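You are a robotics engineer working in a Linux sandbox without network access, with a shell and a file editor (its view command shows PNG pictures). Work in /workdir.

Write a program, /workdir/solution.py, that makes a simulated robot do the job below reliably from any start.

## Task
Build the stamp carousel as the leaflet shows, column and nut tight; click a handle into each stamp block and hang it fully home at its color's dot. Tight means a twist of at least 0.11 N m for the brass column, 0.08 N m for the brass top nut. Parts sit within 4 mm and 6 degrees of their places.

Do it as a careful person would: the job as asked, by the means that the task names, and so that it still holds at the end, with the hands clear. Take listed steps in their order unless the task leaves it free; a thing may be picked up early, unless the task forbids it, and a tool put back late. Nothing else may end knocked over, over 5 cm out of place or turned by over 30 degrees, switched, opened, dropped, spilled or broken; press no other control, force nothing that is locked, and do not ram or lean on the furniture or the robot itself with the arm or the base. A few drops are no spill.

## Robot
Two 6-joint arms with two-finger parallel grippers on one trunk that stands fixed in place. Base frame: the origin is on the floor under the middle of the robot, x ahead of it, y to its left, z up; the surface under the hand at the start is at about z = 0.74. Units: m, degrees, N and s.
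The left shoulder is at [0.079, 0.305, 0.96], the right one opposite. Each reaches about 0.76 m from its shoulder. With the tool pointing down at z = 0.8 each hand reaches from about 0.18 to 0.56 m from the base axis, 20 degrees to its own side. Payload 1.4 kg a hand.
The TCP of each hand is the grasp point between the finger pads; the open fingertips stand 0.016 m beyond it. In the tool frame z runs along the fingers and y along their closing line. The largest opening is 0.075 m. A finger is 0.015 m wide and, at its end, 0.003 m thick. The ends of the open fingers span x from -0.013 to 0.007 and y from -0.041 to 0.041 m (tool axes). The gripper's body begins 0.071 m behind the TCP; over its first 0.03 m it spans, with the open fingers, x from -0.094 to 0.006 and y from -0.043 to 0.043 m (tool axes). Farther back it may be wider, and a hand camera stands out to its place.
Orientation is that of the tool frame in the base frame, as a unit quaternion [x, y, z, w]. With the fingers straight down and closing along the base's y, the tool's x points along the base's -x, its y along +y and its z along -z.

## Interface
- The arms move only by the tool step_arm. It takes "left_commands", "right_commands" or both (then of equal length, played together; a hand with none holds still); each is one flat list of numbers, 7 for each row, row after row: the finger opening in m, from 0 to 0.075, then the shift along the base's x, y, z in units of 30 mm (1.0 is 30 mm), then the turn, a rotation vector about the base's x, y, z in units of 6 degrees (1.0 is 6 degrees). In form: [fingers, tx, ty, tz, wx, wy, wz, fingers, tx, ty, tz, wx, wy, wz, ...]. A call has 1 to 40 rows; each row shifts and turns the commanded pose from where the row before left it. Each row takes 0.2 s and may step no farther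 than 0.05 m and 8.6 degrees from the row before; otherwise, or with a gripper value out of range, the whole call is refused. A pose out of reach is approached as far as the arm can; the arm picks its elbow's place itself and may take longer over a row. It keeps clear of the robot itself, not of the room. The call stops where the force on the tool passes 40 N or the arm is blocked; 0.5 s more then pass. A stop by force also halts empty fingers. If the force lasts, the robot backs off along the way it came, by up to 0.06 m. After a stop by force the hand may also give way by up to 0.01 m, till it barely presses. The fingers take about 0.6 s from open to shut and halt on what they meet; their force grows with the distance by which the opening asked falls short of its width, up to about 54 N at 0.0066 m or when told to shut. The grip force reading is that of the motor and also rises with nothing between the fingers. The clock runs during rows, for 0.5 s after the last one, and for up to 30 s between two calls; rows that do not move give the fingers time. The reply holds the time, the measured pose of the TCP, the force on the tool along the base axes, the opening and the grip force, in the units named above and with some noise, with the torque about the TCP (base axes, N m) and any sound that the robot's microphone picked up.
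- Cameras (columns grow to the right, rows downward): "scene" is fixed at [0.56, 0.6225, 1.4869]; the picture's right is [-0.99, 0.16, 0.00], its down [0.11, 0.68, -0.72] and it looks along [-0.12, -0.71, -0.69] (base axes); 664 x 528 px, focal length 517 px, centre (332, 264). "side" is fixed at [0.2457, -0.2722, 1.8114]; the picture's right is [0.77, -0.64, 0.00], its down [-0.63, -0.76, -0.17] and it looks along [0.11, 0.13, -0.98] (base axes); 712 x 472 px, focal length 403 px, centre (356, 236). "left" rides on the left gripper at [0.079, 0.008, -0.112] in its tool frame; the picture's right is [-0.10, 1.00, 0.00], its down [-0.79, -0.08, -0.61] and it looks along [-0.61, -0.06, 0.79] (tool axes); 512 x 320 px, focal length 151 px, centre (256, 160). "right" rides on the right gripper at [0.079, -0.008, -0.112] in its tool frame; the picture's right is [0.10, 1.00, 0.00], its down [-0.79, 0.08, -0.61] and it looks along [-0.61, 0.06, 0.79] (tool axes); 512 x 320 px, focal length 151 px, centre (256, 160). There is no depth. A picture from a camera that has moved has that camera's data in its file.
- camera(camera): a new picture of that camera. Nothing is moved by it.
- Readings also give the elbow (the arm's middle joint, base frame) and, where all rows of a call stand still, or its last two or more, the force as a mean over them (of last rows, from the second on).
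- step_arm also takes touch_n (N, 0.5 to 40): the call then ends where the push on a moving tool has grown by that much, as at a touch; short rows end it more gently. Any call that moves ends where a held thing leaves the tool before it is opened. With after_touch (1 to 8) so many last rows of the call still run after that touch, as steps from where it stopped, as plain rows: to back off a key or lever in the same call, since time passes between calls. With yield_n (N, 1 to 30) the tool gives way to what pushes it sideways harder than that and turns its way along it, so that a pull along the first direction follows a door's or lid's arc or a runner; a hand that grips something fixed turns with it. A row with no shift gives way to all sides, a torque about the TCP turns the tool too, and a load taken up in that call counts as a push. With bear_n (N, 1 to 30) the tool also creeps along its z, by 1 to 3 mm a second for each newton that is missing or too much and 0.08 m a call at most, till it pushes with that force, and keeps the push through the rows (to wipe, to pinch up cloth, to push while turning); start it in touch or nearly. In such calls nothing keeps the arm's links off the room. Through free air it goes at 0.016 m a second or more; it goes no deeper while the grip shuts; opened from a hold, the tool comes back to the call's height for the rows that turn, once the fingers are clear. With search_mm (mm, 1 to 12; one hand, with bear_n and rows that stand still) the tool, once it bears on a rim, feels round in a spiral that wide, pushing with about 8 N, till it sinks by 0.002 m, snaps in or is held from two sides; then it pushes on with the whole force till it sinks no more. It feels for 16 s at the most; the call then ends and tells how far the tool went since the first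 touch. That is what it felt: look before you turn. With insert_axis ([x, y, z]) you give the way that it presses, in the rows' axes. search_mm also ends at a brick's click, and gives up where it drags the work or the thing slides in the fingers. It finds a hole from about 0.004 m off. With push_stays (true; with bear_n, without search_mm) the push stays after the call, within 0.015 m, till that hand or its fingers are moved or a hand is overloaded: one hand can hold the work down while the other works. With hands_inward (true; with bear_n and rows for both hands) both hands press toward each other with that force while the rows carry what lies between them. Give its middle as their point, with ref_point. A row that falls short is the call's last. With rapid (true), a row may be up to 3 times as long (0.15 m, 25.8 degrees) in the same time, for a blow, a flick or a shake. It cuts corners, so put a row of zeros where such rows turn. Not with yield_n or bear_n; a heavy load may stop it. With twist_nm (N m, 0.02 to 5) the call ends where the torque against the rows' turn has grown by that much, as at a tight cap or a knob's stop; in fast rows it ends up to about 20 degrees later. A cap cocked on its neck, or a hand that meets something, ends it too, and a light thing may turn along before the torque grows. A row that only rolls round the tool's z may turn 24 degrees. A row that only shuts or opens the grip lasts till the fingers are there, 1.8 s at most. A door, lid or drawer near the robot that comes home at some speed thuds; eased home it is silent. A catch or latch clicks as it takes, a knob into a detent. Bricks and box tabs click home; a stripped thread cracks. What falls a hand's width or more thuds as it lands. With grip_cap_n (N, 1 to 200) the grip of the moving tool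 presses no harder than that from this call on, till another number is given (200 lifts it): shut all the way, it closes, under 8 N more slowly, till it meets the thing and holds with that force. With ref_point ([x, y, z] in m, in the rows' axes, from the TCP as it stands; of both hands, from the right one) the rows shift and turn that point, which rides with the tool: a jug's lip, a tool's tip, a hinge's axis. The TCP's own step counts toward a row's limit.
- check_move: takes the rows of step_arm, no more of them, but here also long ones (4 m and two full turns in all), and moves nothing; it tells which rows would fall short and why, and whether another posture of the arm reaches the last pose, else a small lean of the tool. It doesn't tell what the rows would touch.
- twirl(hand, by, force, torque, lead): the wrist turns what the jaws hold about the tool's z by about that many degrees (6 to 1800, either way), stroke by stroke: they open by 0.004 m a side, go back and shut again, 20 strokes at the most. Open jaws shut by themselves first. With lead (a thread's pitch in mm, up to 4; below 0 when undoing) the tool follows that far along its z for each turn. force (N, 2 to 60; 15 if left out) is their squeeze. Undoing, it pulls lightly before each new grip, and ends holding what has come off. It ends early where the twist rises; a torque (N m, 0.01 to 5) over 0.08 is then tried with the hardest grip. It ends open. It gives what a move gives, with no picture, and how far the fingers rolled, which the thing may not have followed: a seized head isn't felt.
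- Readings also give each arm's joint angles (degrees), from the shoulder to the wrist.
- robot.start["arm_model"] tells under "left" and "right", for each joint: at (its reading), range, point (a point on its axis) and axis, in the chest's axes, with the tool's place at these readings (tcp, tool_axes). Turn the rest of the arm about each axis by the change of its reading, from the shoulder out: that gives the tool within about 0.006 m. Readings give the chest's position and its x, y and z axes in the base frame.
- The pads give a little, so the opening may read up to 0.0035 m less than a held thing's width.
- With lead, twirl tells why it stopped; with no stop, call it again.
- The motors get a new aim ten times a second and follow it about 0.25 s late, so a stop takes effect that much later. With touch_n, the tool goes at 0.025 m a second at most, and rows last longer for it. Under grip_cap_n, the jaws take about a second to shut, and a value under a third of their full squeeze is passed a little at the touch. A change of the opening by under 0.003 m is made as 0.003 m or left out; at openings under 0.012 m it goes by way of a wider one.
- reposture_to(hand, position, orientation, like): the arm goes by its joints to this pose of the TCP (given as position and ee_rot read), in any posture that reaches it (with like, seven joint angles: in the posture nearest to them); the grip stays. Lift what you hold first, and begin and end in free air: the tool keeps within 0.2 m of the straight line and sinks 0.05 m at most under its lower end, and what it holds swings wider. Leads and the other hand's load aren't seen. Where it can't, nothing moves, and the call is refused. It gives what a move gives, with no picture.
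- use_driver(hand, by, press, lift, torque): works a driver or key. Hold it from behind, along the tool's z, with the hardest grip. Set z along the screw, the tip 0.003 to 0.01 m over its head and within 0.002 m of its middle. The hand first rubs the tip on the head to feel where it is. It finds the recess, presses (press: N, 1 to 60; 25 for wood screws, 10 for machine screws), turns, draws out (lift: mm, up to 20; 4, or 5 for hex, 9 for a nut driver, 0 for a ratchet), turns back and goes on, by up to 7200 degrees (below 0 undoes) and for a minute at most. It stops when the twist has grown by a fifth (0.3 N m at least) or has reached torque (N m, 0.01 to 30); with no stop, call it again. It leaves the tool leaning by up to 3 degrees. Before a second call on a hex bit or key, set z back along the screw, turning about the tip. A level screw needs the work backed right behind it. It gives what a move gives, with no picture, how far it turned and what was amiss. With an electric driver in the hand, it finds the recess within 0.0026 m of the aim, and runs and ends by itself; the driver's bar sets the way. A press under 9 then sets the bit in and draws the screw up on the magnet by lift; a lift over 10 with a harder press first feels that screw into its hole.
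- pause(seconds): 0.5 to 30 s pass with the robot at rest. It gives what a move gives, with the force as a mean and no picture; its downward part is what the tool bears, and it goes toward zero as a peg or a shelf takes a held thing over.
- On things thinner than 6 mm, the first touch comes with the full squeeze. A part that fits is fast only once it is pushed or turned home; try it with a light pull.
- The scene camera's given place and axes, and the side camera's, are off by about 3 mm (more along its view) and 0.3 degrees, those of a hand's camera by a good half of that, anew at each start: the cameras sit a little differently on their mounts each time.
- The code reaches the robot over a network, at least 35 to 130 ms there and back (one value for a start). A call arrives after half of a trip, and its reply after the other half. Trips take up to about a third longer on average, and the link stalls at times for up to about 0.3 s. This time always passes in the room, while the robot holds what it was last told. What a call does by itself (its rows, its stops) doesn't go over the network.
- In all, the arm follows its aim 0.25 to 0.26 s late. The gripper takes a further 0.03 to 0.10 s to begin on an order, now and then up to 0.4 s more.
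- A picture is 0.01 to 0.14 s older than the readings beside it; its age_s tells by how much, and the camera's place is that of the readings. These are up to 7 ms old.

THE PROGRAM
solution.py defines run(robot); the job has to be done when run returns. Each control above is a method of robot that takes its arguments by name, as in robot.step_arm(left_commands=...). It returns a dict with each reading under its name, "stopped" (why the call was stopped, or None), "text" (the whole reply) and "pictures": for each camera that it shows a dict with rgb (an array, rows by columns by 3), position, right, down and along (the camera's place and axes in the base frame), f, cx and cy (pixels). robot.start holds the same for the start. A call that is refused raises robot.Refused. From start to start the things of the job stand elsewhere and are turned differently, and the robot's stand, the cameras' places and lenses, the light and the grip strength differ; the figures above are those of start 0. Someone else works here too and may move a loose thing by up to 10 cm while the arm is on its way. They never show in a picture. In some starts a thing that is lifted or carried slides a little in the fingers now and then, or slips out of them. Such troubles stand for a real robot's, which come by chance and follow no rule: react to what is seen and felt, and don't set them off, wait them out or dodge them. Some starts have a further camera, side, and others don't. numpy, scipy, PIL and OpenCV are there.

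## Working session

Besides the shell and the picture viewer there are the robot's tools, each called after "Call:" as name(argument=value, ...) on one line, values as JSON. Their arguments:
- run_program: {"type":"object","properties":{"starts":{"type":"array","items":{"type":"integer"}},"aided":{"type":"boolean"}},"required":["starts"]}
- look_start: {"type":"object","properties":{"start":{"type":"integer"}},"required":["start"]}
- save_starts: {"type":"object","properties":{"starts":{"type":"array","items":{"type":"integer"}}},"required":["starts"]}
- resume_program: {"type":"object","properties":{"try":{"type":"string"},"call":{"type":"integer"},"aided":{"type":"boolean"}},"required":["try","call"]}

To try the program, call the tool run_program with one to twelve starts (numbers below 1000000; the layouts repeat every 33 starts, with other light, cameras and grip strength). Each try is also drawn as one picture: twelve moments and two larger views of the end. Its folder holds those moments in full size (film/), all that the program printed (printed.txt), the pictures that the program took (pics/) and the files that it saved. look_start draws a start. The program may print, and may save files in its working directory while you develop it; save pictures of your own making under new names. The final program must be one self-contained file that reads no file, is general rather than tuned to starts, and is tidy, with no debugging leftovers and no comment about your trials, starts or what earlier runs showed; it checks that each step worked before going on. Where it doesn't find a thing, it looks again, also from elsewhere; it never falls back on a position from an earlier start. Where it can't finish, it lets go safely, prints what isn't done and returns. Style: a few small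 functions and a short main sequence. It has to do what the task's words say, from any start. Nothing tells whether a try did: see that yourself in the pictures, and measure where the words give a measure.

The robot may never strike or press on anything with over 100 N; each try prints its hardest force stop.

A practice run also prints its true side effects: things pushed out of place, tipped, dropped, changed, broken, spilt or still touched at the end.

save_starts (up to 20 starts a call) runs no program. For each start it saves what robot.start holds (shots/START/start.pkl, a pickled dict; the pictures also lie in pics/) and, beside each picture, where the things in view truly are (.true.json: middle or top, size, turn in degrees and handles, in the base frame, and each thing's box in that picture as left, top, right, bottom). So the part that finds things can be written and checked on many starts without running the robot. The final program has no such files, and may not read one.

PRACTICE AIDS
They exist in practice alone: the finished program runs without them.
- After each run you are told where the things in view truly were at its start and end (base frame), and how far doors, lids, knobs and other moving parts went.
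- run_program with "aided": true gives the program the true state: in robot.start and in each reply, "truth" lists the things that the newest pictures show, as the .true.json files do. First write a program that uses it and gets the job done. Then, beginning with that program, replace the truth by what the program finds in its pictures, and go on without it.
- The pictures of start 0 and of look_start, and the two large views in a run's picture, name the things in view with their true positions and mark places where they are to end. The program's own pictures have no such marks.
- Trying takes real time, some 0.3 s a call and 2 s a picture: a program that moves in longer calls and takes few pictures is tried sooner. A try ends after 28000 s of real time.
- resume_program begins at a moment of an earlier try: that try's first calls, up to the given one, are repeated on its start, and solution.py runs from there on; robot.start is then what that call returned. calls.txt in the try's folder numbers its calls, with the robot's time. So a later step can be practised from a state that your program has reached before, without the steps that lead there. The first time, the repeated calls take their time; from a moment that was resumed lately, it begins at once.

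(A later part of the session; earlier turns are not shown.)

```bash
cd /workdir; cat src/00_geometry.py src/10_calibration.py src/20_arm.py
```

```text
"""Builds the stamp carousel with two arms.

The hands' true poses come from matching the table's wood grain in the hand cameras against the
scene camera.  Parts are found by colour and measured by fitting their turned outlines to edges.
Poses are 4 x 4 matrices; a part's z runs up its axis from its bottom.
"""
from functools import lru_cache, partial
from itertools import product

import cv2
import numpy as np
from scipy.spatial import ConvexHull, cKDTree
from scipy.spatial.transform import Rotation

TABLE = 0.74
UP = np.array([0.0, 0.0, 1.0])
DOWN = np.diag([-1.0, 1.0, -1.0])
OPEN = 0.075
RANDOM = np.random.default_rng(0)


class Trouble(Exception):
    """A step did not work out."""


# ---------------------------------------------------------------- geometry

def unit(v):
    return v / (np.linalg.norm(v, axis=-1, keepdims=True) + 1e-12)


def norm(v):
    return np.linalg.norm(v, axis=-1)


def turn(rotvec):
    return Rotation.from_rotvec(rotvec).as_matrix()


def rotvec(matrix):
    return Rotation.from_matrix(matrix[..., :3, :3]).as_rotvec()


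def level(degrees):
    """Horizontal unit vectors with these bearings."""
    radians = np.radians(degrees)
    return np.stack([np.cos(radians), np.sin(radians), 0 * radians], -1)


def circle(count):
    return level(np.arange(count) * 360 / count)


def bearing(v):
    return np.degrees(np.arctan2(v[..., 1], v[..., 0]))


def angle(a, b):
    return np.degrees(np.arccos(np.clip((unit(a) * unit(b)).sum(-1), -1, 1)))


def swing(a, b):
    """The shortest rotation that takes direction a to direction b."""
    return turn(unit(np.cross(a, b + 1e-9)) * np.radians(angle(a, b))[..., None])


def attitude(yaw, lean=0.0, toward=0.0):
    """Tool axes: fingers down, turned by yaw, then leant so that they point toward a bearing."""
    return turn(np.radians(lean) * level(toward - 90)) @ turn(np.radians(yaw) * UP) @ DOWN


def frame(place=(0, 0, 0), axes=np.eye(3)):
    pose = np.zeros(np.broadcast_shapes(np.shape(place)[:-1], axes.shape[:-2]) + (4, 4))
    pose[..., :3, :3], pose[..., :3, 3], pose[..., 3, 3] = axes, place, 1
    return pose


def spot(pose, height=0.0):
    """The point at a height along a pose's z."""
    return pose[..., :3, 3] + height * axis(pose)


def axis(pose):
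    return pose[..., :3, 2]


def spin(degrees):
    """Turns about z."""
    return frame(axes=turn(np.multiply.outer(np.radians(degrees), UP)))


def pitch(degrees):
    """Turns about y."""
    return frame(axes=turn(np.multiply.outer(np.radians(degrees), [0, 1, 0])))


def inverse(pose):
    return np.linalg.inv(pose)


def carry(pose, points):
    """Points given in a pose's axes, as seen from outside."""
    return points @ np.swapaxes(pose[..., :3, :3], -1, -2) + pose[..., None, :3, 3]


def nudged(pose, change, pivot=0.0):
    """A pose shifted by change[:3] and turned by change[3:] about a point of its axis."""
    axes = turn(change[..., 3:]) @ pose[..., :3, :3]
    return frame(spot(pose, pivot) + change[..., :3] - pivot * axes[..., 2], axes)


def difference(goal, pose):
    """The change that takes a pose to the goal."""
    return np.concatenate([spot(goal) - spot(pose), rotvec(goal @ inverse(pose))], -1)


def at_height(p, z):
    return p * [1, 1, 0] + UP * z


# ---------------------------------------------------------------- pictures

COLOURS = ['red', 'orange', 'yellow', 'green', 'blue', 'purple']

# Log ratios to the table's wood: spread of red/green and green/blue, then (brightness, red/green, green/blue)
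# from shade to glare.
PALETTE = {
    'wood': [(.02, .03), (-1.1, -.13, -.27), (-.77, -.05, -.16), (-.54, -.02, -.08), (-.1, 0, 0), (.3, -.04, -.07)],
    'cork': [(.02, .03), (-.8, .02, -.09), (-.5, .04, -.02), (-.05, .06, .08), (.2, .04, .06)],
    'dark': [(.04, .045), (-1.4, -.32, -.46), (-.7, -.2, -.29), (0, -.14, -.18)],
    'walnut': [(.055, .05), (-1.3, -.02, -.35), (-.85, .09, -.2), (-.55, .1, -.13), (-.25, .03, -.14)],
    'brass': [(.045, .09), (-.9, .09, .06), (-.57, .11, .24), (-.2, .06, .31), (.2, -.02, .16), (.45, -.07, .04)],
    'red': [(.1, .05), (-1.0, .47, -.36), (-.55, .58, -.22), (-.3, .63, -.2), (0, .33, -.17)],
    'orange': [(.06, .1), (-.8, .35, -.03), (-.55, .39, .13), (-.1, .34, .24), (.15, .22, .07)],
    'yellow': [(.03, .1), (-.75, .05, .25), (-.3, .06, .45), (0, .05, .54), (.2, .03, .36)],
    'green': [(.08, .06), (-1.05, -.48, -.05), (-.55, -.54, .13), (-.25, -.57, .2), (0, -.36, .08)],
    'blue': [(.06, .05), (-1.05, -.44, -.6), (-.27, -.47, -.58), (0, -.3, -.44)],
    'purple': [(.06, .08), (-.9, .12, -.63), (-.23, .19, -.66), (0, .07, -.45)]}


class View:
    """A picture with the pose of its camera, and each material's share in each pixel."""

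    def __init__(self, picture):
        self.eye = np.array(picture['position'], float)
        self.axes = turn(rotvec(np.array([picture['right'], picture['down'], picture['along']], float).T))
        self.f = picture['f']
        self.centre = np.array([picture['cx'], picture['cy']]) - 0.5
        log = np.log(picture['rgb'].astype(np.float32) + 4)
        self.tones = np.dstack([log[..., :2] - log[..., 1:], log.mean(2)])
        self.wood = wood_pixels(self.tones)
        self.shares = material_shares(self.tones, self.wood)
        self.clear = np.ones(log.shape[:2], np.float32)

    def project(self, points):
        d = (points - self.eye) @ self.axes
        return self.centre + self.f * d[..., :2] / np.maximum(d[..., 2:], 1e-4)

    def cover(self, mask, corners):
        """Zeroes a mask where a convex solid shows."""
        if ((corners - self.eye) @ self.axes[:, 2]).min() > 0.01:
            cv2.fillConvexPoly(mask, cv2.convexHull(np.int32(self.project(corners) * 8)), 0, shift=3)

    def share(self, material, pixels):
        return lookup(self.shares[material], pixels) / 255


def hit(eye, rays, z=TABLE):
    return eye + rays * (z - eye[..., 2:]) / np.minimum(rays[..., 2:], -1e-6)


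def lookup(image, pixels, outside=0.0):
    """Bilinear samples of an image at pixels given as (..., 2)."""
    flat = np.clip(pixels, -99, 9999).astype(np.float32).reshape(-1, 2)
    padded = np.concatenate([flat, np.zeros((256 - len(flat) % 256, 2), np.float32)]).reshape(-1, 256, 2)
    found = cv2.remap(image, padded, None, cv2.INTER_LINEAR, borderValue=[outside] * 4)
    return found.reshape((-1,) + image.shape[2:])[:len(flat)].reshape(pixels.shape[:-1] + image.shape[2:])


def blur(image, sigma):
    return cv2.GaussianBlur(image, (0, 0), sigma)


def wood_pixels(tones):
    """The mask of bare table, known by the picture's main brownish tint."""
    tint = blur(tones[..., :2], 0.8)
    likely = (tint[..., 0] > 0.04) & (tint[..., 0] < 0.32) & (tint[..., 1] > 0.08) & (tint[..., 1] < 0.5)
    middle = np.median(tint[likely], axis=0) if likely.any() else np.array([0.14, 0.18])
    near = np.all(np.abs(tint - middle) < [0.07, 0.13], axis=-1).astype(np.uint8)
    return cv2.erode(cv2.medianBlur(near, 3), np.ones((5, 5)))


def material_shares(tones, wood):
    lit = tones[wood > 0] if wood.any() else tones.reshape(-1, 3)
    lit = np.median(lit[lit[:, 2] >= np.median(lit[:, 2])], axis=0)
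    red, green, bright = np.moveaxis(blur(tones, 0.6) - lit, -1, 0)
    odds = {}
    for material, (spread, *nodes) in PALETTE.items():
        levels, reds, greens = np.array(nodes).T
        miss = (((red - np.interp(bright, levels, reds)) / spread[0]) ** 2
                + ((green - np.interp(bright, levels, greens)) / spread[1]) ** 2
                + ((bright - np.clip(bright, levels[0], levels[-1])) / 0.15) ** 2)
        odds[material] = np.float32((1 + miss / 8) ** -5 / np.prod(spread))
    total = sum(odds.values()) + 1.0
    return {material: np.uint8(255 * value / total) for material, value in odds.items()}

# ---------------------------------------------------------------- arm model and its calibration

JOINTS = [0, 1, 3, 4, 5, 6]
OFFSET = np.radians([[0.4, -0.4, 0.6, 0.0, 1.0, 0.0], [0.5, 0.7, 0.7, 2.2, 2.0, 2.5]])      # mean and doubt
FLEX = np.radians([[0.0, 0.05, -0.04, 0.45, 1.0, 0.1], [0.001, 0.02, 0.05, 0.1, 0.2, 0.2]])     # per N m
WORKING = np.radians([15.0, 30.0, 95.0, 55.0, 90.0, 0.0])


class Chain:
    """Forward and inverse kinematics of one arm, in radians."""

    def __init__(self, model, chest):
        self.zero = np.radians(model['at'])[JOINTS]
        self.limits = np.radians(model['range'])[JOINTS].T
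        self.points = np.array(model['point'])[JOINTS] + chest
        self.axes = unit(np.array(model['axis'])[JOINTS])
        self.tcp = np.array(model['tcp']) + chest
        self.tool = turn(rotvec(np.array(model['tool_axes']).T))
        tcp, tool, points, axes = self.frames(np.radians([0, 0, 90, 0, 90, 0]))
        wrist = at_height(points[4], points[3, 2])
        self.root, self.mirror = at_height(points[0], points[1, 2]), np.sign(axes[0, 2])
        self.shoulder, self.upper = norm(points[1] - self.root), norm(points[2] - points[1])
        self.fore, self.link, self.lever = points[3] - points[2], norm(wrist - points[3]), (tcp - wrist) @ tool

    def frames(self, q):
        """The tool's place and axes, and a point on each joint's axis with its direction."""
        R, t, points, axes = np.eye(3), np.zeros(3), [], []
        for point, axis, step in zip(self.points, self.axes, turn(self.axes * (q - self.zero)[:, None])):
            points.append(R @ point + t)
            axes.append(R @ axis)
            R = R @ step
            t = points[-1] - R @ point
        return R @ self.tcp + t, R @ self.tool, np.array(points), np.array(axes)

    def pose(self, q):
        return frame(*self.frames(q)[:2])

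    def solve(self, tool):
        """The joint angles for tool poses; nan where they are out of reach."""
        x, y, z = np.moveaxis(tool[..., :3, :3], -1, 0)
        wrist = spot(tool) - tool[..., :3, :3] @ self.lever - self.root
        outward = level(bearing(wrist))
        dip = np.arctan2(-z[..., 2], (z * outward).sum(-1))
        far = norm(wrist[..., :2]) - self.shoulder - self.link * np.cos(dip)
        high = wrist[..., 2] + self.link * np.sin(dip)
        span, upper, fore = np.hypot(far, high), self.upper, norm(self.fore)
        with np.errstate(invalid='ignore'):
            lift = np.pi / 2 - np.arctan2(high, far) - np.arccos((upper ** 2 + span ** 2 - fore ** 2) / (2 * upper * span))
            elbow = np.arccos((span ** 2 - upper ** 2 - fore ** 2) / (2 * upper * fore)) + np.arctan2(*self.fore[::-2])
        over = np.sin(dip)[..., None] * outward + np.cos(dip)[..., None] * UP
        aside = np.arcsin(np.clip((np.cross(z, UP) * outward).sum(-1), -1, 1))
        roll = np.arctan2((y * over).sum(-1), -(x * over).sum(-1))
        return np.stack([self.mirror * np.radians(bearing(wrist)), lift, elbow, dip - lift - elbow + np.pi / 2,
                         np.pi / 2 - self.mirror * aside, self.mirror * roll], -1)

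    def load(self, q):
        """Rough gravity torque on each joint."""
        p, R, points, axes = self.frames(q)
        centres = np.array([points[0], (points[1] + points[2]) / 2, (points[2] + points[3]) / 2,
                            points[4], points[5], p + R @ [-0.035, 0, -0.1]])
        weights = 9.8 * np.array([0, 1.3, 1.0, 0.45, 0.4, 0.7])
        levers = (weights[None, :, None] * (centres[None] - points[:, None]) * np.triu(np.ones((6, 6)))[..., None])
        return (np.cross(levers.sum(1), -UP) * axes).sum(1)


class Grain:
    """The table's wood grain as the scene camera shows it from above."""
    CELL = 0.002

    def __init__(self, view):
        self.eye = view.eye.copy()
        grid = self.grid([0.15, -0.95], [0.95, 0.85])
        self.corner = grid[0, 0, :2]
        self.layers = np.zeros(grid.shape[:2] + (4,), np.float32)
        self.add(view)

    def add(self, view):
        """Fills in what the scene camera did not show so far."""
        grain, seen = self.stripes(view, self.grid([0.15, -0.95], [0.95, 0.85]))
        layers = np.dstack([grain, seen, *np.gradient(grain, self.CELL)])
        new = (cv2.erode(seen, np.ones((3, 3))) > 0) & (self.layers[..., 1] == 0)
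        self.layers[new] = layers[new]

    @classmethod
    def grid(cls, low, high):
        x, y = np.meshgrid(*[np.arange(a, b, cls.CELL) for a, b in zip(low, high)], indexing='ij')
        return np.dstack([x, y, np.full_like(x, TABLE)])

    @staticmethod
    def stripes(view, grid):
        both = lookup(np.dstack([view.tones[..., 2], view.wood]), view.project(grid))
        seen = (both[..., 1] > 0.99).astype(np.float32)
        fine, coarse = [blur(both[..., 0] * seen, s) / (blur(seen, s) + 1e-4) for s in (1.0, 4.0)]
        grain = (fine - coarse) * seen
        return grain / (np.sqrt(blur(grain ** 2, 8) / (blur(seen, 8) + 1e-3)) + 0.005), seen

    def samples(self, view, count):
        """Rays to bare table near a hand camera, with the grain seen along them."""
        grid = self.grid(view.eye[:2] - 0.36, view.eye[:2] + 0.36)
        grain, seen = self.stripes(view, grid)
        rays = grid - view.eye
        reach = np.linalg.norm(rays, axis=-1)
        good = (cv2.erode(seen, np.ones((3, 3))) > 0) & (reach < 0.45) & (rays[..., 2] < -0.3 * reach)
        pick = np.random.default_rng(0).permutation(good.sum())[:count]
        return rays[good][pick], grain[good][pick], good.sum()

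    def at(self, points, error):
        """Grain, validity and slope at table points, given the scene camera's error."""
        seen = hit(self.eye, (points - self.eye - error[:3]) @ turn(error[3:]))
        return lookup(self.layers, ((seen[..., :2] - self.corner) / self.CELL)[..., ::-1])

    def match(self, eye, rays, grain, error):
        """Correlation, and normal equations for a shift and turn of the hand camera and of the scene camera."""
        points = hit(eye, rays)
        found = self.at(points, error)
        good = found[:, 1] > 0.99
        if good.sum() < 200:
            return 0.0, np.zeros((12, 12)), np.zeros(12)
        points, found, grain = points[good], found[good], grain[good]
        columns = []
        for origin, sign in ((eye, 1), (self.eye, -1)):
            d = points - origin
            slope = np.c_[found[:, 2:], -(found[:, 2:] * d[:, :2]).sum(1) / d[:, 2]] * sign
            columns += [slope, np.cross(d, slope)]
        J, miss = np.hstack(columns), grain - found[:, 0]
        weighted = J.T / (1 + (miss / 0.7) ** 2) / 6
        return np.corrcoef(grain, found[:, 0])[0, 1], weighted @ J, weighted @ miss

    def polish(self, eye, rays, grain, error, x, doubt, rounds):
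        """Refines a shift and turn x of the camera whose inverse covariance is doubt."""
        for _ in range(rounds):
            score, H, g = self.match(eye + x[:3], rays @ turn(x[3:]).T, grain, error)
            x = x + np.linalg.solve(H[:6, :6] + doubt, g[:6] - doubt @ x)
        return score, x

    def register(self, view, error, covariance):
        """The shift and turn of a hand's view that fits the grain best, or None."""
        rays, grain, cells = self.samples(view, 3000)
        lost = np.trace(covariance[3:, 3:]) > np.radians(1.0) ** 2
        if cells < (12000 if lost else 4000):
            return None
        doubt, tries = np.linalg.inv(covariance), 6000 if lost else 300
        guesses = np.random.default_rng(1).multivariate_normal(np.zeros(6), 1.5 * covariance, tries)
        guesses[0] = 0
        points = hit(view.eye + guesses[:, None, :3], rays[:400] @ turn(guesses[:, 3:]).transpose(0, 2, 1))
        order = np.argsort(-self.at(points, error)[..., 0] @ grain[:400])[:tries // 400 + 2]
        fits = [self.polish(view.eye, rays[:1200], grain[:1200], error, guesses[i], doubt, 5) for i in order]
        score, x = self.polish(view.eye, rays, grain, error, max(fits, key=lambda f: f[0])[1], doubt, 5)
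        return x if score > 0.78 else None


class Calibration:
    """Kalman filter over the scene camera's error and each arm's offsets, sag, camera mount and base."""
    STRAY = np.diag([0.0006] * 3 + [np.radians(0.15)] * 3) ** 2      # what the model leaves open in one pose
    SLOTS = {'left': slice(6, 27), 'right': slice(27, 48)}

    def __init__(self, chains):
        self.grain = None
        self.state = np.zeros(48)
        self.covariance = np.diag(np.r_[[0.004] * 3, [0.005] * 3, np.zeros(42)] ** 2)
        for name, slot in self.SLOTS.items():
            p, _, points, axes = chains[name].frames(WORKING)
            tied = np.eye(21)
            tied[18:, :6] = -np.cross(axes, p - points).T       # the offsets hardly move the fingertips
            doubt = np.r_[OFFSET[1], FLEX[1], [0.0012] * 3, [0.003] * 3, [0.004] * 3]
            self.state[slot] = tied @ np.r_[OFFSET[0], FLEX[0], np.zeros(9)]
            self.covariance[slot, slot] = tied @ np.diag(doubt ** 2) @ tied.T

    def bend(self, arm, q):
        """How far the links lie from where the motors read."""
        values = self.state[self.SLOTS[arm.name]]
        return values[:6] + values[6:12] * arm.chain.load(q)

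    def base(self, arm):
        return self.state[self.SLOTS[arm.name]][18:]

    def pose(self, arm, q):
        return frame(self.base(arm)) @ arm.chain.pose(q + self.bend(arm, q))

    def freeze(self, views):
        """Fixes the scene camera's error, and with it the frame to measure in; moves earlier views into that frame."""
        known = np.linalg.solve(self.covariance[:6, :6] + 1e-12 * np.eye(6), self.covariance[:6])
        self.covariance = self.covariance - self.covariance[:, :6] @ known
        for view in views:
            x = self.grain.register(view, self.state[:6], np.diag([0.004] * 3 + [0.006] * 3) ** 2)
            if x is not None:
                view.eye, view.axes = view.eye + x[:3], turn(x[3:]) @ view.axes

    def place_scene(self, view):
        view.eye = view.eye + self.state[:3]
        view.axes = turn(self.state[3:6]) @ view.axes

    def predict(self, arm, view, mount):
        """Sets a hand's view to the modelled pose; returns that pose's derivative by the state."""
        slot = self.SLOTS[arm.name]
        values = self.state[slot]
        p, R, points, axes = arm.chain.frames(arm.q + self.bend(arm, arm.q))
        eye = p + R @ (mount[0] + values[12:15])
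        view.eye, view.axes = eye + values[18:], R @ turn(values[15:18]) @ mount[1]
        joints = np.r_[np.cross(axes, eye - points).T, axes.T]
        J = np.zeros((6, len(self.state)))
        J[:, slot] = np.c_[joints, joints * arm.chain.load(arm.q), np.kron(np.eye(2), R), np.eye(6, 3)]
        return J

    def spread(self, J):
        """Covariance of a hand camera's pose against the grain map."""
        J = J.copy()
        J[:, :6] -= np.eye(6)
        J[:3, 3:6] -= np.cross(np.eye(3), [0.4, 0, TABLE] - self.grain.eye).T
        return J @ self.covariance @ J.T + 6 * self.STRAY

    def place_hand(self, arm, view):
        """Gives a hand's view its true pose and learns from it; returns what the model misses, or None."""
        p, R = arm.chain.frames(arm.q)[:2]
        mount = R.T @ (view.eye - p), R.T @ view.axes
        x = self.grain.register(view, self.state[:6], self.spread(self.predict(arm, view, mount)))
        if x is None:
            return None
        eye, axes = view.eye, view.axes = view.eye + x[:3], turn(x[3:]) @ view.axes
        _, H, g = self.grain.match(eye, *self.grain.samples(view, 6000)[:2], self.state[:6])
        before, n = self.state.copy(), len(self.state)
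        prior = np.linalg.inv(np.block([[self.covariance, np.zeros((n, 6))], [np.zeros((6, n)), self.STRAY]]))
        for _ in range(2):
            J = self.predict(arm, view, mount)
            off = np.r_[view.eye - eye, rotvec(view.axes @ axes.T)] - J @ (self.state - before)
            A = np.r_[np.c_[J, np.eye(6)], np.eye(6, n + 6)]
            covariance = np.linalg.inv(A.T @ H @ A + prior)
            step = covariance @ A.T @ (g - H[:, :6] @ off)
            self.state = before + step[:n]
        self.covariance = covariance[:n, :n]
        self.predict(arm, view, mount)
        shift = step[n:n + 3] + np.cross(step[n + 3:], spot(self.pose(arm, arm.q)) - view.eye)
        view.eye, view.axes = view.eye + step[n:n + 3], turn(step[n + 3:]) @ view.axes
        return np.r_[shift, step[n + 3:]]



# ---------------------------------------------------------------- moving an arm

SLACK = np.radians([0.2, 0.6, 0.42, 0.24, 0.3, 0.25])       # half of each joint's friction dead band
STIFFNESS = np.array([80.0, 80.0, 80.0, 10.0, 10.0, 10.0])      # N m per radian


class Arm:
    """Moves one hand by its true pose, making up for the joints' friction and give."""

    def __init__(self, rig, name):
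        self.rig, self.name = rig, name
        self.sign = 1 if name == 'left' else -1
        self.chain = Chain(rig.robot.start['arm_model'][name], np.array(rig.robot.start['chest position']))
        self.side = np.zeros(6)         # where the motors' aim stands within the dead bands
        self.push = np.zeros(3)         # the force that the hand is to exert
        self.fix = np.eye(4)            # what the model missed in the last picture, in tool axes
        self.opening = OPEN
        self.load = self.hold = None        # the part in the hand, and how it is held
        self.home = frame([0.2, 0.33 * self.sign, 0.95], attitude(0))
        self.read(rig.robot.start)

    @property
    def other(self):
        return self.rig.arms[self.sign > 0]

    def read(self, reply):
        q = np.radians(reply[self.name + '_joint angles'])[JOINTS]
        p, R, points, axes = self.chain.frames(q)
        read = Rotation.from_quat(reply[self.name + '_ee_rot']).as_matrix()
        J = np.r_[15 * np.cross(axes, p - points).T, axes.T, np.eye(6)]
        miss = np.r_[15 * (reply[self.name + '_position'] - p), rotvec(read @ R.T), np.zeros(6)]
        self.q = q + np.linalg.lstsq(J, miss, rcond=None)[0]        # both readings are rounded
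        self.width = reply[self.name + '_grip_width']
        self.force = np.array(reply[self.name + '_ft_force'])
        self.torque = np.array(reply[self.name + '_ft_torque'])

    def pose(self, q=None):
        return self.rig.calibration.pose(self, self.q if q is None else q) @ self.fix

    def links(self, tool):
        return self.chain.solve(frame(-self.rig.calibration.base(self)) @ tool @ inverse(self.fix))

    def joints(self, tool):
        """Motor angles that bring the hand truly to a pose."""
        q = links = self.links(tool)
        if np.isnan(links).any():
            raise Trouble(f'the {self.name} hand cannot reach {np.round(spot(tool), 3)}')
        for _ in range(2):
            q = links - self.rig.calibration.bend(self, q)
        return q

    def room(self, tools):
        """How many degrees the joints stay from their limits and from a straight elbow at these poses."""
        links = self.links(tools)
        q = links - self.rig.calibration.bend(self, WORKING)
        room = np.minimum(q - self.chain.limits[0], self.chain.limits[1] - q).min(-1)
        return np.nan_to_num(np.minimum(np.degrees(room), np.degrees(links[..., 2]) / 1.5 - 15), nan=-90)

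    def straight(self, goal, step=0.02, start=None):
        """Motor angles along a straight line to a pose."""
        start = self.pose() if start is None else start
        change = difference(goal, start)
        count = int(max(norm(change[:3]) / step, norm(change[3:]) / np.radians(min(7, 400 * step)))) + 1
        return [self.joints(nudged(start, change * i / count)) for i in range(1, count + 1)]

    def aim(self, q):
        """The commanded pose that holds the arm at q against friction and the push."""
        p, _, points, axes = self.chain.frames(q)
        return self.chain.pose(q + self.side * SLACK + np.cross(axes, p - points) @ self.push / STIFFNESS)

    def rows(self, path, push=None):
        """Rows of step_arm for a path of motor angles, along which the push changes evenly."""
        rows, before, aim = [], self.q, self.aim(self.q)
        for q, force in zip(path, np.linspace(self.push, self.push if push is None else push, len(path) + 1)[1:]):
            self.side, self.push = np.clip(self.side + (q - before) / np.radians(0.12), -1, 1), force
            change = difference(self.aim(q), aim)
            shift, twist = change[:3], np.degrees(change[3:])
            count = int(max(norm(shift) / 0.049, norm(twist) / 8.5)) + 1
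            rows += [[self.opening, *(shift / 0.03 / count), *(twist / 6 / count)]] * count
            before, aim = q, nudged(aim, change)
        return rows

    def play(self, rows, **options):
        """Runs rows; returns why they were stopped, or None."""
        for first in range(0, len(rows), 40):
            commands = [float(x) for x in np.ravel(rows[first:first + 40])]
            reply = self.rig.call('step_arm', **{self.name + '_commands': commands}, **options)
            if reply['stopped']:
                self.side = np.zeros(6)
                return reply['stopped']
        return None

    def follow(self, path, push=None):
        stopped = self.play(self.rows(path, push))
        if stopped:
            raise Trouble(f'the {self.name} arm stopped: {stopped}')

    def line(self, goal, step=0.02):
        self.follow(self.straight(goal, step))

    def press(self, push):
        """Changes the force that the hand exerts, staying where it is."""
        self.follow([self.q] * (int(norm(push - self.push) / 2) + 1), push)

    def settle(self, goal, within=0.002, tip=np.zeros(3), along=UP):
        """Nudges a point of the hand until it is that near its goal across a direction, and within 2 mm along it.
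        Returns False where something is in the way."""
        asked, target = np.zeros(3), carry(goal, tip[None])[0]
        start = carry(self.pose(), tip[None])[0]
        for count in range(10):
            at = carry(self.pose(), tip[None])[0]
            deep = (target - at) @ along
            across = target - at - deep * along
            if norm(asked - (at - start)) > 0.02:
                self.line(frame(at - start - asked) @ self.pose())
                return False
            if abs(deep) > 0.002 or norm(across) > 0.003 or norm(difference(goal, self.pose())[3:]) > np.radians(1.5):
                asked += target - at
                self.line(goal)
            elif norm(across) > within * (1 + count / 12):
                _, _, points, axes = self.chain.frames(self.q)
                wrist = np.cross(axes, at - points)[3:5]        # the wrist's joints stick least
                step = np.linalg.lstsq((wrist - np.outer(wrist @ along, along)).T, across, rcond=0.3)[0]
                asked += step @ wrist
                self.follow([self.q + np.r_[0, 0, 0, step, 0]])
            else:
                break
        return True

    def grip(self, opening, force=200):
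        self.opening = opening
        self.play([[opening, 0, 0, 0, 0, 0, 0]], grip_cap_n=force)

    def look(self):
        """A picture of the hand's camera with its true pose."""
        view = View(self.rig.robot.camera(camera=self.name)['pictures'][self.name])
        change = self.rig.calibration.place_hand(self, view)
        model = self.rig.calibration.pose(self, self.q)
        self.fix = np.eye(4) if change is None else inverse(model) @ nudged(model, change)
        return self.rig.mask_hands(view)


class Rig:
    """The robot with its two arms and their calibration, and what it knows of the table and the parts."""

    def __init__(self, robot):
        self.robot = robot
        self.arms = self.left, self.right = Arm(self, 'left'), Arm(self, 'right')
        self.calibration = Calibration({arm.name: arm.chain for arm in self.arms})
        self.table = self.builder = self.site = None
        self.parts, self.heard = [], ''
        self.stock = ['foot', 'column', 'wheel', 'nut'] + [f'{colour} block' for colour in COLOURS] + ['handle'] * 6

    def call(self, control, **arguments):
        try:
            reply = getattr(self.robot, control)(**arguments)
        except self.robot.Refused as refusal:
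            raise Trouble(f'{control} was refused: {refusal}')
        for arm in self.arms:
            arm.read(reply)
        self.heard += ' '.join(line for line in reply['text'].split('\n') if line.startswith('heard'))
        return reply

    def mask_hands(self, view):
        for arm in self.arms:
            for piece in hand(arm.width).pieces:
                view.cover(view.clear, carry(arm.pose(), piece))
        view.clear = cv2.erode(view.clear, np.ones((3, 3)))
        return view

    def scene(self):
        view = View(self.robot.camera(camera='scene')['pictures']['scene'])
        if self.calibration.grain is None:
            self.calibration.grain = Grain(view)
        else:
            self.calibration.grain.add(view)
        self.calibration.place_scene(view)
        return self.mask_hands(view)
```

```bash
cd /workdir; cat src/30_shapes.py src/40_vision.py src/50_table.py
```

```text
# ---------------------------------------------------------------- shapes of the parts and the hands

class Shape:
    """A turned solid, in mm.  Its profile runs from the bottom's middle outward and up, as (height, radius);
    a word in it names the material from there on.  Its rests are the ways that it may lie about, as the
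    height of its middle over the table and the tilt of its axis; dots are (material, middle, radius)."""

    def __init__(self, profile, middle, rests, dots=()):
        corners, self.materials = [], []
        for entry in profile:
            if isinstance(entry, str):
                material = entry
            else:
                corners.append(entry)
                self.materials.append(material)
        self.corners, self.middle, self.rests, self.dots = np.array(corners) / 1000, middle / 1000, rests, dots
        self.height, self.radius = self.corners.max(0)
        self.material = self.materials[np.searchsorted(self.corners[:, 0] >= self.middle, True) - 1]
        self.table = self.distances()
        self.surface = self.skin(min(0.008, self.radius / 3))[0]
        self.probes = self.spread_probes()

    def distances(self):
        """Signed distance to the surface, on a grid of millimetres over height and radius."""
        s, r = np.meshgrid(np.arange(-0.04, self.height + 0.04, 0.001), np.arange(0, self.radius + 0.04, 0.001))
        grid, sides = np.dstack([s, r])[:, :, None] - self.corners[:-1], np.diff(self.corners, axis=0)
        share = np.clip((grid * sides).sum(-1) / (sides ** 2).sum(-1), 0, 1)
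        distance = norm(grid - share[..., None] * sides).min(-1)
        outline = np.float32(self.corners * 1000)
        inside = [cv2.pointPolygonTest(outline, (a * 1000, b * 1000 + 0.01), False) > 0 for a, b in zip(s.flat, r.flat)]
        return np.where(np.reshape(inside, s.shape), -distance, distance).astype(np.float32)

    def gap(self, local):
        """Distance from points in the shape's own axes to its surface, up to 4 cm."""
        cells = np.stack([local[..., 2] + 0.04, norm(local[..., :2])], -1) * 1000
        return lookup(self.table, cells, 0.04)

    def skin(self, spacing):
        """Points on the surface with their normals and materials."""
        points, normals, materials = [], [], []
        for a, b, material in zip(self.corners, self.corners[1:], self.materials):
            count = int(norm(b - a) / spacing) + 1
            for s, r in a + np.outer((np.arange(count) + 0.5) / count, b - a):
                around = circle(int(2 * np.pi * r / spacing) + 3)
                points.append(around * r + UP * s)
                normals.append(unit(around * (b - a)[0] - UP * (b - a)[1]))
                materials += [material] * len(around)
        return np.vstack(points), np.vstack(normals), np.array(materials)

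    def spread_probes(self):
        """Points just under the surface by material, and points just off it with their normals."""
        points, normals, materials = self.skin(0.003)
        pick = RANDOM.permutation(np.flatnonzero(materials == self.material))[:70]
        inside = [(self.material, points[pick] - 0.002 * normals[pick], 1.0)]
        inside += [(material, middle + circle(3) * radius / 3, 0.25) for material, middle, radius in self.dots]
        pick = RANDOM.permutation(np.flatnonzero(self.gap(points + 0.006 * normals) > 0.005))[:140]
        halo, normals = points[pick] + 0.006 * normals[pick], normals[pick]
        if self.radius > 0.05:
            halo, normals = circle(30) * (self.radius + 0.012), np.zeros((30, 3))
        return inside, halo, normals

    def edges(self, eye):
        """Points of the outline as seen from an eye in the shape's own axes: place, tangent, outward, material."""
        found, sides = [], unit(np.diff(self.corners, axis=0))
        spacing = max(0.0015, self.radius / 12)
        for a, b, (ds, dr), material in zip(self.corners, self.corners[1:], sides, self.materials):
            count = int(norm(b - a) / spacing)
            for s, r in a + np.outer((np.arange(count) + 0.5) / max(count, 1), b - a):
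                graze = (r * ds + dr * (eye[2] - s)) / (ds * norm(eye[:2]) + 1e-9)
                if abs(graze) < 1:
                    for out in level(bearing(eye) + np.degrees(np.arccos(graze)) * np.array([1, -1])):
                        found.append((out * r + UP * s, out * dr + UP * ds, out * ds - UP * dr, material))
        for i, (s, r) in enumerate(self.corners[1:-1]):
            for out in circle(int(2 * np.pi * r / spacing) + 1):
                point, normals = out * r + UP * s, [out * ds - UP * dr for ds, dr in sides[i:i + 2]]
                facing = [normal @ (eye - point) > 0 for normal in normals]
                if facing[0] != facing[1]:
                    found.append((point, np.cross(UP, out), sum(normals), self.materials[i + facing[1]]))
                elif facing[0] and self.materials[i] != self.materials[i + 1]:
                    found.append((point, np.cross(UP, out), out * sides[i, 1] + UP * sides[i, 0], self.materials[i]))
        for material, middle, radius in self.dots:
            found += [(middle + out * radius, np.cross(UP, out), out, material) for out in circle(20)]
        points, tangents, outward, materials = map(np.array, zip(*found))
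        rays = points[:, None] + unit(eye - points)[:, None] * np.geomspace(0.002, 0.13, 70)[:, None]
        seen = self.gap(rays).min(1) > -0.0005
        return points[seen], tangents[seen], outward[seen], materials[seen]

    def hulls(self):
        """Convex pieces that make up the solid."""
        rings = [circle(16) * r + UP * s for s, r in self.corners]
        return [np.vstack(pair) for pair in zip(rings, rings[1:])]


def block(colour):
    return ['dark', (0, 0), (0, 17), colour, (2.5, 17), (2.5, 19), (20, 19), (21, 18), 'dark']


def handle(tip):
    grip = [(13, 8), (16, 5), (37.5, 5), (38.5, 11.3), (45, 12.3), (52, 11.8), (57, 8.5), (59, 4), (59, 0)]
    return ['brass', (tip + 9, 8), 'walnut'] + [(tip + height, radius) for height, radius in grip]


SLOT = {colour: -60 * i for i, colour in enumerate(COLOURS)}       # bearings on the wheel
SHAPES = {
    'foot': Shape(['dark', (0, 0), (0, 62), (5, 62), (7, 59), (18, 19), (20, 17), (20, 3.6), (30, 3.6), (30, 0)], 6, [(6, 0)]),
    'wheel': Shape(['dark', (0, 0), (0, 76), (4, 76), (4, 13), (22, 13), (22, 4.3), (12, 4.3), (12, 0)], 3, [(3, 0)],
                   [(colour, level(SLOT[colour]) * 0.0313 + UP * 0.0043, 0.0077) for colour in COLOURS]),
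    **{f'{colour} stamp': Shape(block(colour) + handle(12), 11, [(11, 0), (17.5, 97)]) for colour in COLOURS},
    **{f'{colour} block': Shape(block(colour) + [(21, 4), (12, 4), (12, 0)], 11, [(11, 0), (19, 90)]) for colour in COLOURS},
    'column': Shape(['brass', (0, 0), (0, 15), (3, 15), (12, 9), (76, 8.5), (81, 12.5), (84, 12.5), (84, 4), (108, 4),
                     (108, 2.7), (117, 2.7), (117, 0)], 42, [(14, 91.5), (42, 0)]),
    'nut': Shape(['brass', (0, 0), (0, 13), (15, 13), (19, 11), (22.5, 6.5), (24, 0)], 11, [(11, 0), (13, 90)]),
    'handle': Shape(['walnut', (0, 0), (0, 3.6), 'brass', (8.5, 3.8)] + handle(0), 47,
                    [(12.3, 90), (52, 0), (12.3, 103), (27.3, 90), (12, 180)])}


class Part:
    """A part with its pose: on the table, in a hand, or built into the carousel."""

    def __init__(self, kind, pose):
        self.kind, self.shape, self.mount = kind, SHAPES[kind], pose
        self.holder, self.score = None, 1.0
        self.built = self.sure = False      # let go of in the carousel, and seen to be right there

    @property
    def pose(self):
        return self.holder.pose() @ self.mount if self.holder else self.mount

    @pose.setter
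    def pose(self, pose):
        self.mount = inverse(self.holder.pose()) @ pose if self.holder else pose

    @property
    def middle(self):
        return spot(self.pose, self.shape.middle)

    @property
    def surface(self):
        return carry(self.pose, self.shape.surface)

    def pass_to(self, arm):
        """Notes that a hand, or none, holds the part from now on."""
        pose = self.pose
        if self.holder:
            self.holder.load = None
        if arm:
            arm.load = self
        self.holder = arm
        self.pose = pose


def slab(*levels):
    """Corners of a convex piece of the hand, from levels (z, least x, most x, least y, most y) in mm."""
    return np.array([[x, y, z] for z, *box in levels for x in box[:2] for y in box[2:]]) / 1000


FINGER = [slab((17.5, -12, 4, 0, 3), (-2, -29, 5, 0, 9)),
          slab((-2, -29, 5, 0, 9), (-25, -55, 5, 0, 17), (-55, -85, 5, 0, 26), (-66, -85, 6, 0, 29))]
BODY = [slab((-61, -94, 6, -43, 43), (-85, -94, 6, -43, 43)),
        slab((-85, -75, -13, -31, 31), (-200, -75, -13, -31, 31))]
CAMERA_AND_WRIST = [slab((-106, 0, 99, -25, 25), (-135, 0, 99, -25, 25)),
                    slab((-130, -90, 0, -45, 45), (-275, -90, 0, -45, 45))]
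PAD = np.array([-0.004, 0.0, 0.008])        # the middle of the finger pads


class Hand:
    """The solid of a hand in its tool axes."""

    def __init__(self, opening):
        self.pieces = [(piece + [0, opening / 2, 0]) * [1, side, 1] for piece in FINGER for side in (1, -1)] + BODY
        hulls = [ConvexHull(piece) for piece in self.pieces + CAMERA_AND_WRIST]
        self.planes = [np.unique(hull.equations.round(5), axis=0) for hull in hulls]
        edges = [pair for hull in hulls for pair in hull.points[hull.simplices[:, :2]]]
        self.corners = np.vstack([hull.points for hull in hulls])
        points = [np.linspace(a, b, int(norm(b - a) / 0.012) + 2) for a, b in edges] + [self.corners]
        self.surface = np.unique(np.vstack(points).round(4), axis=0)

    def gap(self, local):
        """Roughly the distance from points to the hand, up to 4 cm."""
        gaps = np.full(local.shape[:-1], 0.04)
        near = (np.abs(local - [0, 0, -0.13]) < [0.14, 0.11, 0.19]).all(-1)
        gaps[near] = np.min([(planes[:, :3] @ local[near].T + planes[:, 3:]).max(0) for planes in self.planes], 0)
        return np.minimum(gaps, 0.04)


@lru_cache(maxsize=None)
def whole_millimetre_hand(millimetres):
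    return Hand(millimetres / 1000)


def hand(opening):
    return whole_millimetre_hand(round(opening * 1000))


# ---------------------------------------------------------------- finding and measuring parts

GRID, CELL = Grain.grid([0.15, -0.9], [0.95, 0.8])[::2, ::2], 2 * Grain.CELL


def climb(score, size, rounds=5, count=250):
    """The x, in standard deviations of its prior, for which a log likelihood is highest."""
    mean, covariance = np.zeros(size), np.eye(size)
    for _ in range(rounds):
        x = mean + RANDOM.standard_normal((count, size)) @ np.linalg.cholesky(covariance).T * 1.3
        best = x[np.argsort(norm(x) ** 2 / 2 - score(x))[:count // 10]]
        mean, covariance = best.mean(0), np.cov(best.T) + 0.04 * covariance
    return mean


def sights(views, points, others):
    """The best views of some points, each with a mask of what neither hands nor other parts hide, and a weight."""
    found, centre = [], points.mean(0)
    for view in views:
        depth = (centre - view.eye) @ view.axes[:, 2]
        clear = lookup(view.clear, view.project(points)).mean()
        if depth > 0.03 and clear > 0.02:
            found.append((view, min(view.f / depth / 800, 1.0), clear))
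    masked = []
    for view, weight, _ in sorted(found, key=lambda entry: -entry[1] * entry[2])[:4]:
        mask = view.clear.copy()
        rays = points[:, None] + unit(view.eye - points)[:, None] * np.arange(0.006, 0.2, 0.003)[:, None]
        for other in others:
            if norm(other.middle - centre) < 0.3 and other.shape.gap(carry(inverse(other.pose), rays)).min() < 0:
                for hull in other.shape.hulls():
                    view.cover(mask, carry(other.pose, hull))
        masked.append((view, mask, weight))
    return masked


def sample(part):
    """Some points of a part's surface, clear of its two ends."""
    points = part.shape.surface[np.abs(part.shape.surface[:, 2] / part.shape.height - 0.55) < 0.44]
    return carry(part.pose, points[::len(points) // 60 + 1])


def agreement(shape, poses, masked):
    """How well the pictures' colours bear out these poses: near 1 for the true one."""
    inside, halo, normals = shape.probes
    total = np.zeros(len(poses))
    for material, points, importance in inside + [(shape.material, halo, -0.6)]:
        points, have, seen = carry(poses, points), 0.0, 0.02
        for view, mask, weight in masked:
            pixels = view.project(points)
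            weights = weight * lookup(mask, pixels)
            if importance < 0:
                gaze = unit(spot(poses[0]) - view.eye) @ poses[:, :3, :3]
                weights = weights * np.exp(-(gaze @ normals.T / 0.3) ** 2)
            have, seen = have + (weights * view.share(material, pixels)).mean(1), seen + weights.mean(1)
        total = total + importance * have / seen
    return total / sum(importance for _, _, importance in inside)


def edge_strengths(shape, pose, view, mask):
    """For each point of the outline: how edge-like the picture is across it, and how a change of pose moves it."""
    points, tangents, outward, materials = shape.edges(carry(inverse(pose), view.eye[None])[0])
    points, R = carry(pose, points), pose[:3, :3]
    pixels = view.project(points)
    slopes = (view.project(points[:, None] + 1e-4 * np.eye(3)) - pixels[:, None]) / 1e-4
    normals = unit(np.einsum('ni,nij->nj', tangents @ R.T, slopes))[:, ::-1] * [1, -1]
    pull = np.einsum('nij,nj->ni', slopes, normals)
    sign = np.sign((pull * (outward @ R.T)).sum(1))[:, None]
    lines = pixels[:, None] + (normals * sign)[:, None] * np.arange(-20, 21)[:, None] / 2
    tones = lookup(blur(view.tones, 0.6), lines) * [2.2, 2.0, 1.0]
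    step = norm(tones[:, 5:-3] - tones[:, 3:-5])
    own = np.zeros(lines.shape[:2])
    for material in set(materials):
        own[materials == material] = view.share(material, lines[materials == material])
    own = (own[:, :-2] + own[:, 1:-1] + own[:, 2:]) / 3
    strength = step / (step + 0.2) * (0.25 + own[:, :-6] * (1 - own[:, 6:]))
    seen = lookup(mask, lines[:, 16:25]).min(1) > 0.5
    moves = np.c_[pull, np.cross(points - spot(pose, shape.middle), pull)] * sign
    return np.float32(strength[seen]), moves[seen]


def fit(shape, pose, masked, freedom):
    """Fits a pose to the pictures.  The rows of freedom are its likely shifts and turns about its middle."""
    moved = lambda x: nudged(pose, x @ freedom, shape.middle)
    x = climb(lambda x: 150 * agreement(shape, moved(x), masked), len(freedom), 3, 150)
    for scale in (0.5, 0.25):
        found = [edge_strengths(shape, moved(x), view, mask) for view, mask, _ in masked]
        if sum(len(strength) for strength, _ in found) < 12:
            return pose, 0.0
        strength, moves = map(np.concatenate, zip(*found))
        likely = np.log(0.06 + strength)

        def score(step):
            across = np.clip(16 + 2 * step * scale @ freedom @ moves.T, 0, 32)
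            cells = np.dstack([across, np.broadcast_to(np.arange(len(moves)), across.shape)])
            return 0.5 * lookup(likely, cells).sum(1) + (norm(step) ** 2 - norm(x + step * scale) ** 2) / 2
        x = x + scale * climb(score, len(freedom), 6)
    return moved(x), agreement(shape, moved(x)[None], masked)[0]


def resting(shape, shift=0.003):
    """The freedom of a part that lies or stands on something."""
    tilt = 0.07 if shape is SHAPES['handle'] else 0.005
    return np.diag([shift, shift, 0.0005, tilt, tilt, 0.08])


def material_map(views, grid, material):
    """The share of a material at points, over the views that show them."""
    have, seen = 0.0, 0.1
    for view in views:
        pixels = view.project(grid)
        weights = lookup(view.clear, pixels) * np.clip(view.f / norm(grid - view.eye) / 800, 0, 1)
        have, seen = have + weights * view.share(material, pixels), seen + weights
    return np.float32(have / seen)


def peaks(shape, views, allowed, height, count):
    """Places where the middle of such a shape may be."""
    grid = GRID + UP * height / 1000
    share, sigma = material_map(views, grid, shape.material), 0.45 * shape.radius / CELL
    blob = (blur(share, sigma) - 0.7 * blur(share, 2.5 * sigma)) * allowed
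    tops = (blob == cv2.dilate(blob, np.ones((7, 7)))) & (blob > 0.08)
    return grid[tops][np.argsort(-blob[tops])[:count]]


def guess(shape, masked, place, rest):
    """The best pose of a shape that rests in a given way near a place, and its agreement."""
    long = shape.height > 0.1
    count = 500 if shape.dots or long else 150 if rest[1] % 180 else 40
    spread, best = 0.02 if long else 0.003 + shape.radius / 15, (-1.0, None)
    for scale in (1.0, 0.5, 1.0, 1.0) if long else (1.0, 0.5):
        middles = place + RANDOM.normal(0, spread * scale, (count, 3)) * [1, 1, 0]
        poses = frame(middles) @ spin(RANDOM.uniform(0, 360, count)) @ pitch(rest[1]) @ frame(-UP * shape.middle)
        start = poses[agreement(shape, poses, masked).argmax()]
        moved = lambda x: nudged(start, x @ np.diag([spread / 2, spread / 2, 0, 0, 0, 0.15])[[0, 1, 5]], shape.middle)
        pose = moved(climb(lambda x: 150 * agreement(shape, moved(x), masked), 3, 3, 50))
        best = max(best, (agreement(shape, pose[None], masked)[0], pose), key=lambda entry: entry[0])
        place = spot(best[1], shape.middle)
        if best[0] < 0.12:
            break
    return best


def search(kind, count, views, allowed, known):
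    """Finds up to so many parts of a kind, clear of those that are known."""
    shape, likely, found = SHAPES[kind], [], []
    for rank, rest in enumerate(shape.rests):
        for place in peaks(shape, views, allowed, rest[0], count + 3):
            score, pose = guess(shape, sights(views, place + circle(8) * shape.radius, known), place, rest)
            likely.append((score - rank * (0.015 if kind == 'handle' else 0.2), pose))
    for score, pose in sorted(likely, key=lambda entry: -entry[0]):
        part = Part(kind, pose)
        core = carry(pose, UP * np.linspace(0.2, 0.9, 6)[:, None] * shape.height)
        apart = all(other.shape.gap(carry(inverse(other.pose), core)).min() > 0.003 for other in known + found)
        if score > 0.1 and apart and len(found) < count:
            part.pose, part.score = fit(shape, pose, sights(views, sample(part), known + found), resting(shape))
            if part.score > 0.25:
                found.append(part)
    return found


# ---------------------------------------------------------------- the table, and keeping clear of what is on it

def patches(mask, size):
    """The convex hulls of a mask's large patches that are so many cells wide, the largest first."""
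    wide = cv2.morphologyEx(np.uint8(mask), cv2.MORPH_OPEN, np.ones((size, size)))
    outlines = cv2.findContours(wide, cv2.RETR_EXTERNAL, cv2.CHAIN_APPROX_SIMPLE)[0]
    return [cv2.fillConvexPoly(np.zeros_like(wide), cv2.convexHull(outline), 1)
            for outline in sorted(outlines, key=cv2.contourArea, reverse=True) if cv2.contourArea(outline) > 400]


def distance_map(mask):
    return (cv2.distanceTransform(np.uint8(mask == 0), cv2.DIST_L2, 5) - 0.5) * CELL


def on_map(image, points, outside):
    return lookup(image, ((points[..., :2] - GRID[0, 0, :2]) / CELL)[..., ::-1], outside)


class Table:
    """The table's top, the cork rack on it, and large things that are no parts."""
    RACK = np.array([0.05, 0.0825, 0.015])      # its corner from the middle of its underside

    def __init__(self, views):
        self.bare = blur(material_map(views, GRID, 'wood') + material_map(views, GRID, 'cork'), 1) > 0.62
        self.top = (patches(self.bare, 7) or [np.uint8(self.bare)])[0]
        self.edge, self.clutter = distance_map(1 - self.top), np.ones_like(self.top, np.float32)
        cork = material_map(views, GRID + UP * self.RACK, 'cork') * self.top
        place = GRID.reshape(-1, 3)[blur(cork, 9).argmax()]
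        rim = np.array([[x, y, 0] for x, y in product(np.linspace(-1, 1, 15), repeat=2) if max(abs(x), abs(y)) == 1])
        inner, outer = [np.vstack([rim * (self.RACK + side * far) for far in (0.003, 0.008, 0.02)]) for side in (-1, 1)]
        placed = lambda x: nudged(frame(place), x @ np.diag([0.012, 0.02, 0, 0, 0, 0.5])[[0, 1, 5]])
        contrast = lambda poses: (on_map(cork, carry(poses, inner), 0.0) - on_map(cork, carry(poses, outer), 0.0)).sum(1)
        self.rack = placed(climb(lambda x: 5 * contrast(placed(x)), 3, 8))

    def note_clutter(self, parts):
        covered = (self.top > self.bare) & (self.rack_gap(GRID) > 0.02)
        for part in parts:
            covered &= norm((GRID - part.middle)[..., :2]) > part.shape.radius + 0.025
        self.clutter = distance_map(sum(patches(covered, 13), 0 * self.top))

    def rack_gap(self, points):
        return (np.abs(carry(inverse(self.rack), points)) - self.RACK).max(-1)

    def gap(self, points):
        """How far points stay from the rack and the clutter."""
        return np.minimum(self.rack_gap(points), np.maximum(on_map(self.clutter, points, 1.0), points[..., 2] - TABLE - 0.3))


def obstacles(arm, *without):
    """Surface points of all that an arm must not touch."""
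    other = arm.other
    return np.vstack([part.surface for part in arm.rig.parts if part not in (arm.load, *without)]
                     + [carry(other.pose(), hand(other.width).surface)])


def clearance(rig, solid, poses, cloud):
    """How far a solid stays from everything at each of these poses.  The flat table may be come nearer to."""
    surface = carry(poses, solid.surface)
    gaps = np.minimum(2.5 * (surface[..., 2] - TABLE), rig.table.gap(surface) if rig.table else 1.0)
    return np.minimum(gaps.min(-1), solid.gap(carry(inverse(poses), cloud)).min(-1, initial=1.0))


def free_room(rig, places, *without):
    """The radius of bare table round some places."""
    room = np.minimum(on_map(rig.table.edge, places, 0.0), rig.table.gap(places))
    for part in rig.parts:
        if part not in without and not part.holder:
            room = np.minimum(room, cKDTree(part.surface[:, :2]).query(places[..., :2])[0])
    return room


def raised(arm, q, degrees):
    """Motor angles with the shoulder drawn back, which lifts the hand and, as far as can be, keeps its lean."""
    return np.clip(q + np.radians(degrees) * np.array([0, -1, 0, 1, 0, 0]), *(arm.chain.limits + [[0.04], [-0.04]]))


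def through(corners):
    """Motor angles for rows that start and end gently and pass the given ones."""
    corners = np.array(corners)
    sizes = np.degrees(np.abs(np.diff(corners, axis=0))) / [4.5, 4.5, 5.5, 7, 7, 8]
    ends = np.r_[0, np.cumsum(sizes.max(1) + 1e-6)]
    share = np.linspace(0, 1, int(1.15 * ends[-1]) + 4)[1:]
    along = ends[-1] * (share - np.sin(2 * np.pi * share) / 10)
    return np.array([np.interp(along, ends, joint) for joint in corners.T]).T


def path_clearance(arm, path, cloud):
    tools = np.array([arm.pose(q) for q in path])
    gaps = clearance(arm.rig, hand(max(arm.opening, arm.width)), tools, cloud)
    if arm.load:
        gaps = np.minimum(gaps, clearance(arm.rig, arm.load.shape, tools @ arm.load.mount, cloud))
    return gaps


def travel(arm, goal):
    """Takes the hand to a pose, over whatever is in the way.  An idle other hand is parked first."""
    if not arm.other.load and norm(spot(arm.other.pose()) - spot(arm.other.home)) > 0.03:
        swing_over(arm.other, arm.other.joints(arm.other.home))
    swing_over(arm, arm.joints(goal))


def swing_over(arm, goal):
    cloud, best = obstacles(arm), (-1.0, None)
    wanted = np.clip(0.8 * path_clearance(arm, [arm.q, goal], cloud).min(), 0.001, 0.025)
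    for first, second in sorted(product((0, 6, 13, 22, 32), repeat=2), key=sum):
        path = through([arm.q, raised(arm, arm.q, first), raised(arm, goal, second), goal])
        gaps = path_clearance(arm, (path[1:] + path[:-1]) / 2, cloud)
        apart = np.minimum(np.abs(path - arm.q).max(1), np.abs(path - goal).max(1))[1:]
        spare = (gaps - np.interp(np.degrees(apart), [2, 9], [wanted, 0.028])).min()
        best = max(best, (spare, path), key=lambda entry: entry[0])
        if spare > 0:
            break
    if best[0] < -0.02:
        raise Trouble(f'the {arm.name} hand finds no free way')
    arm.follow(best[1])
```

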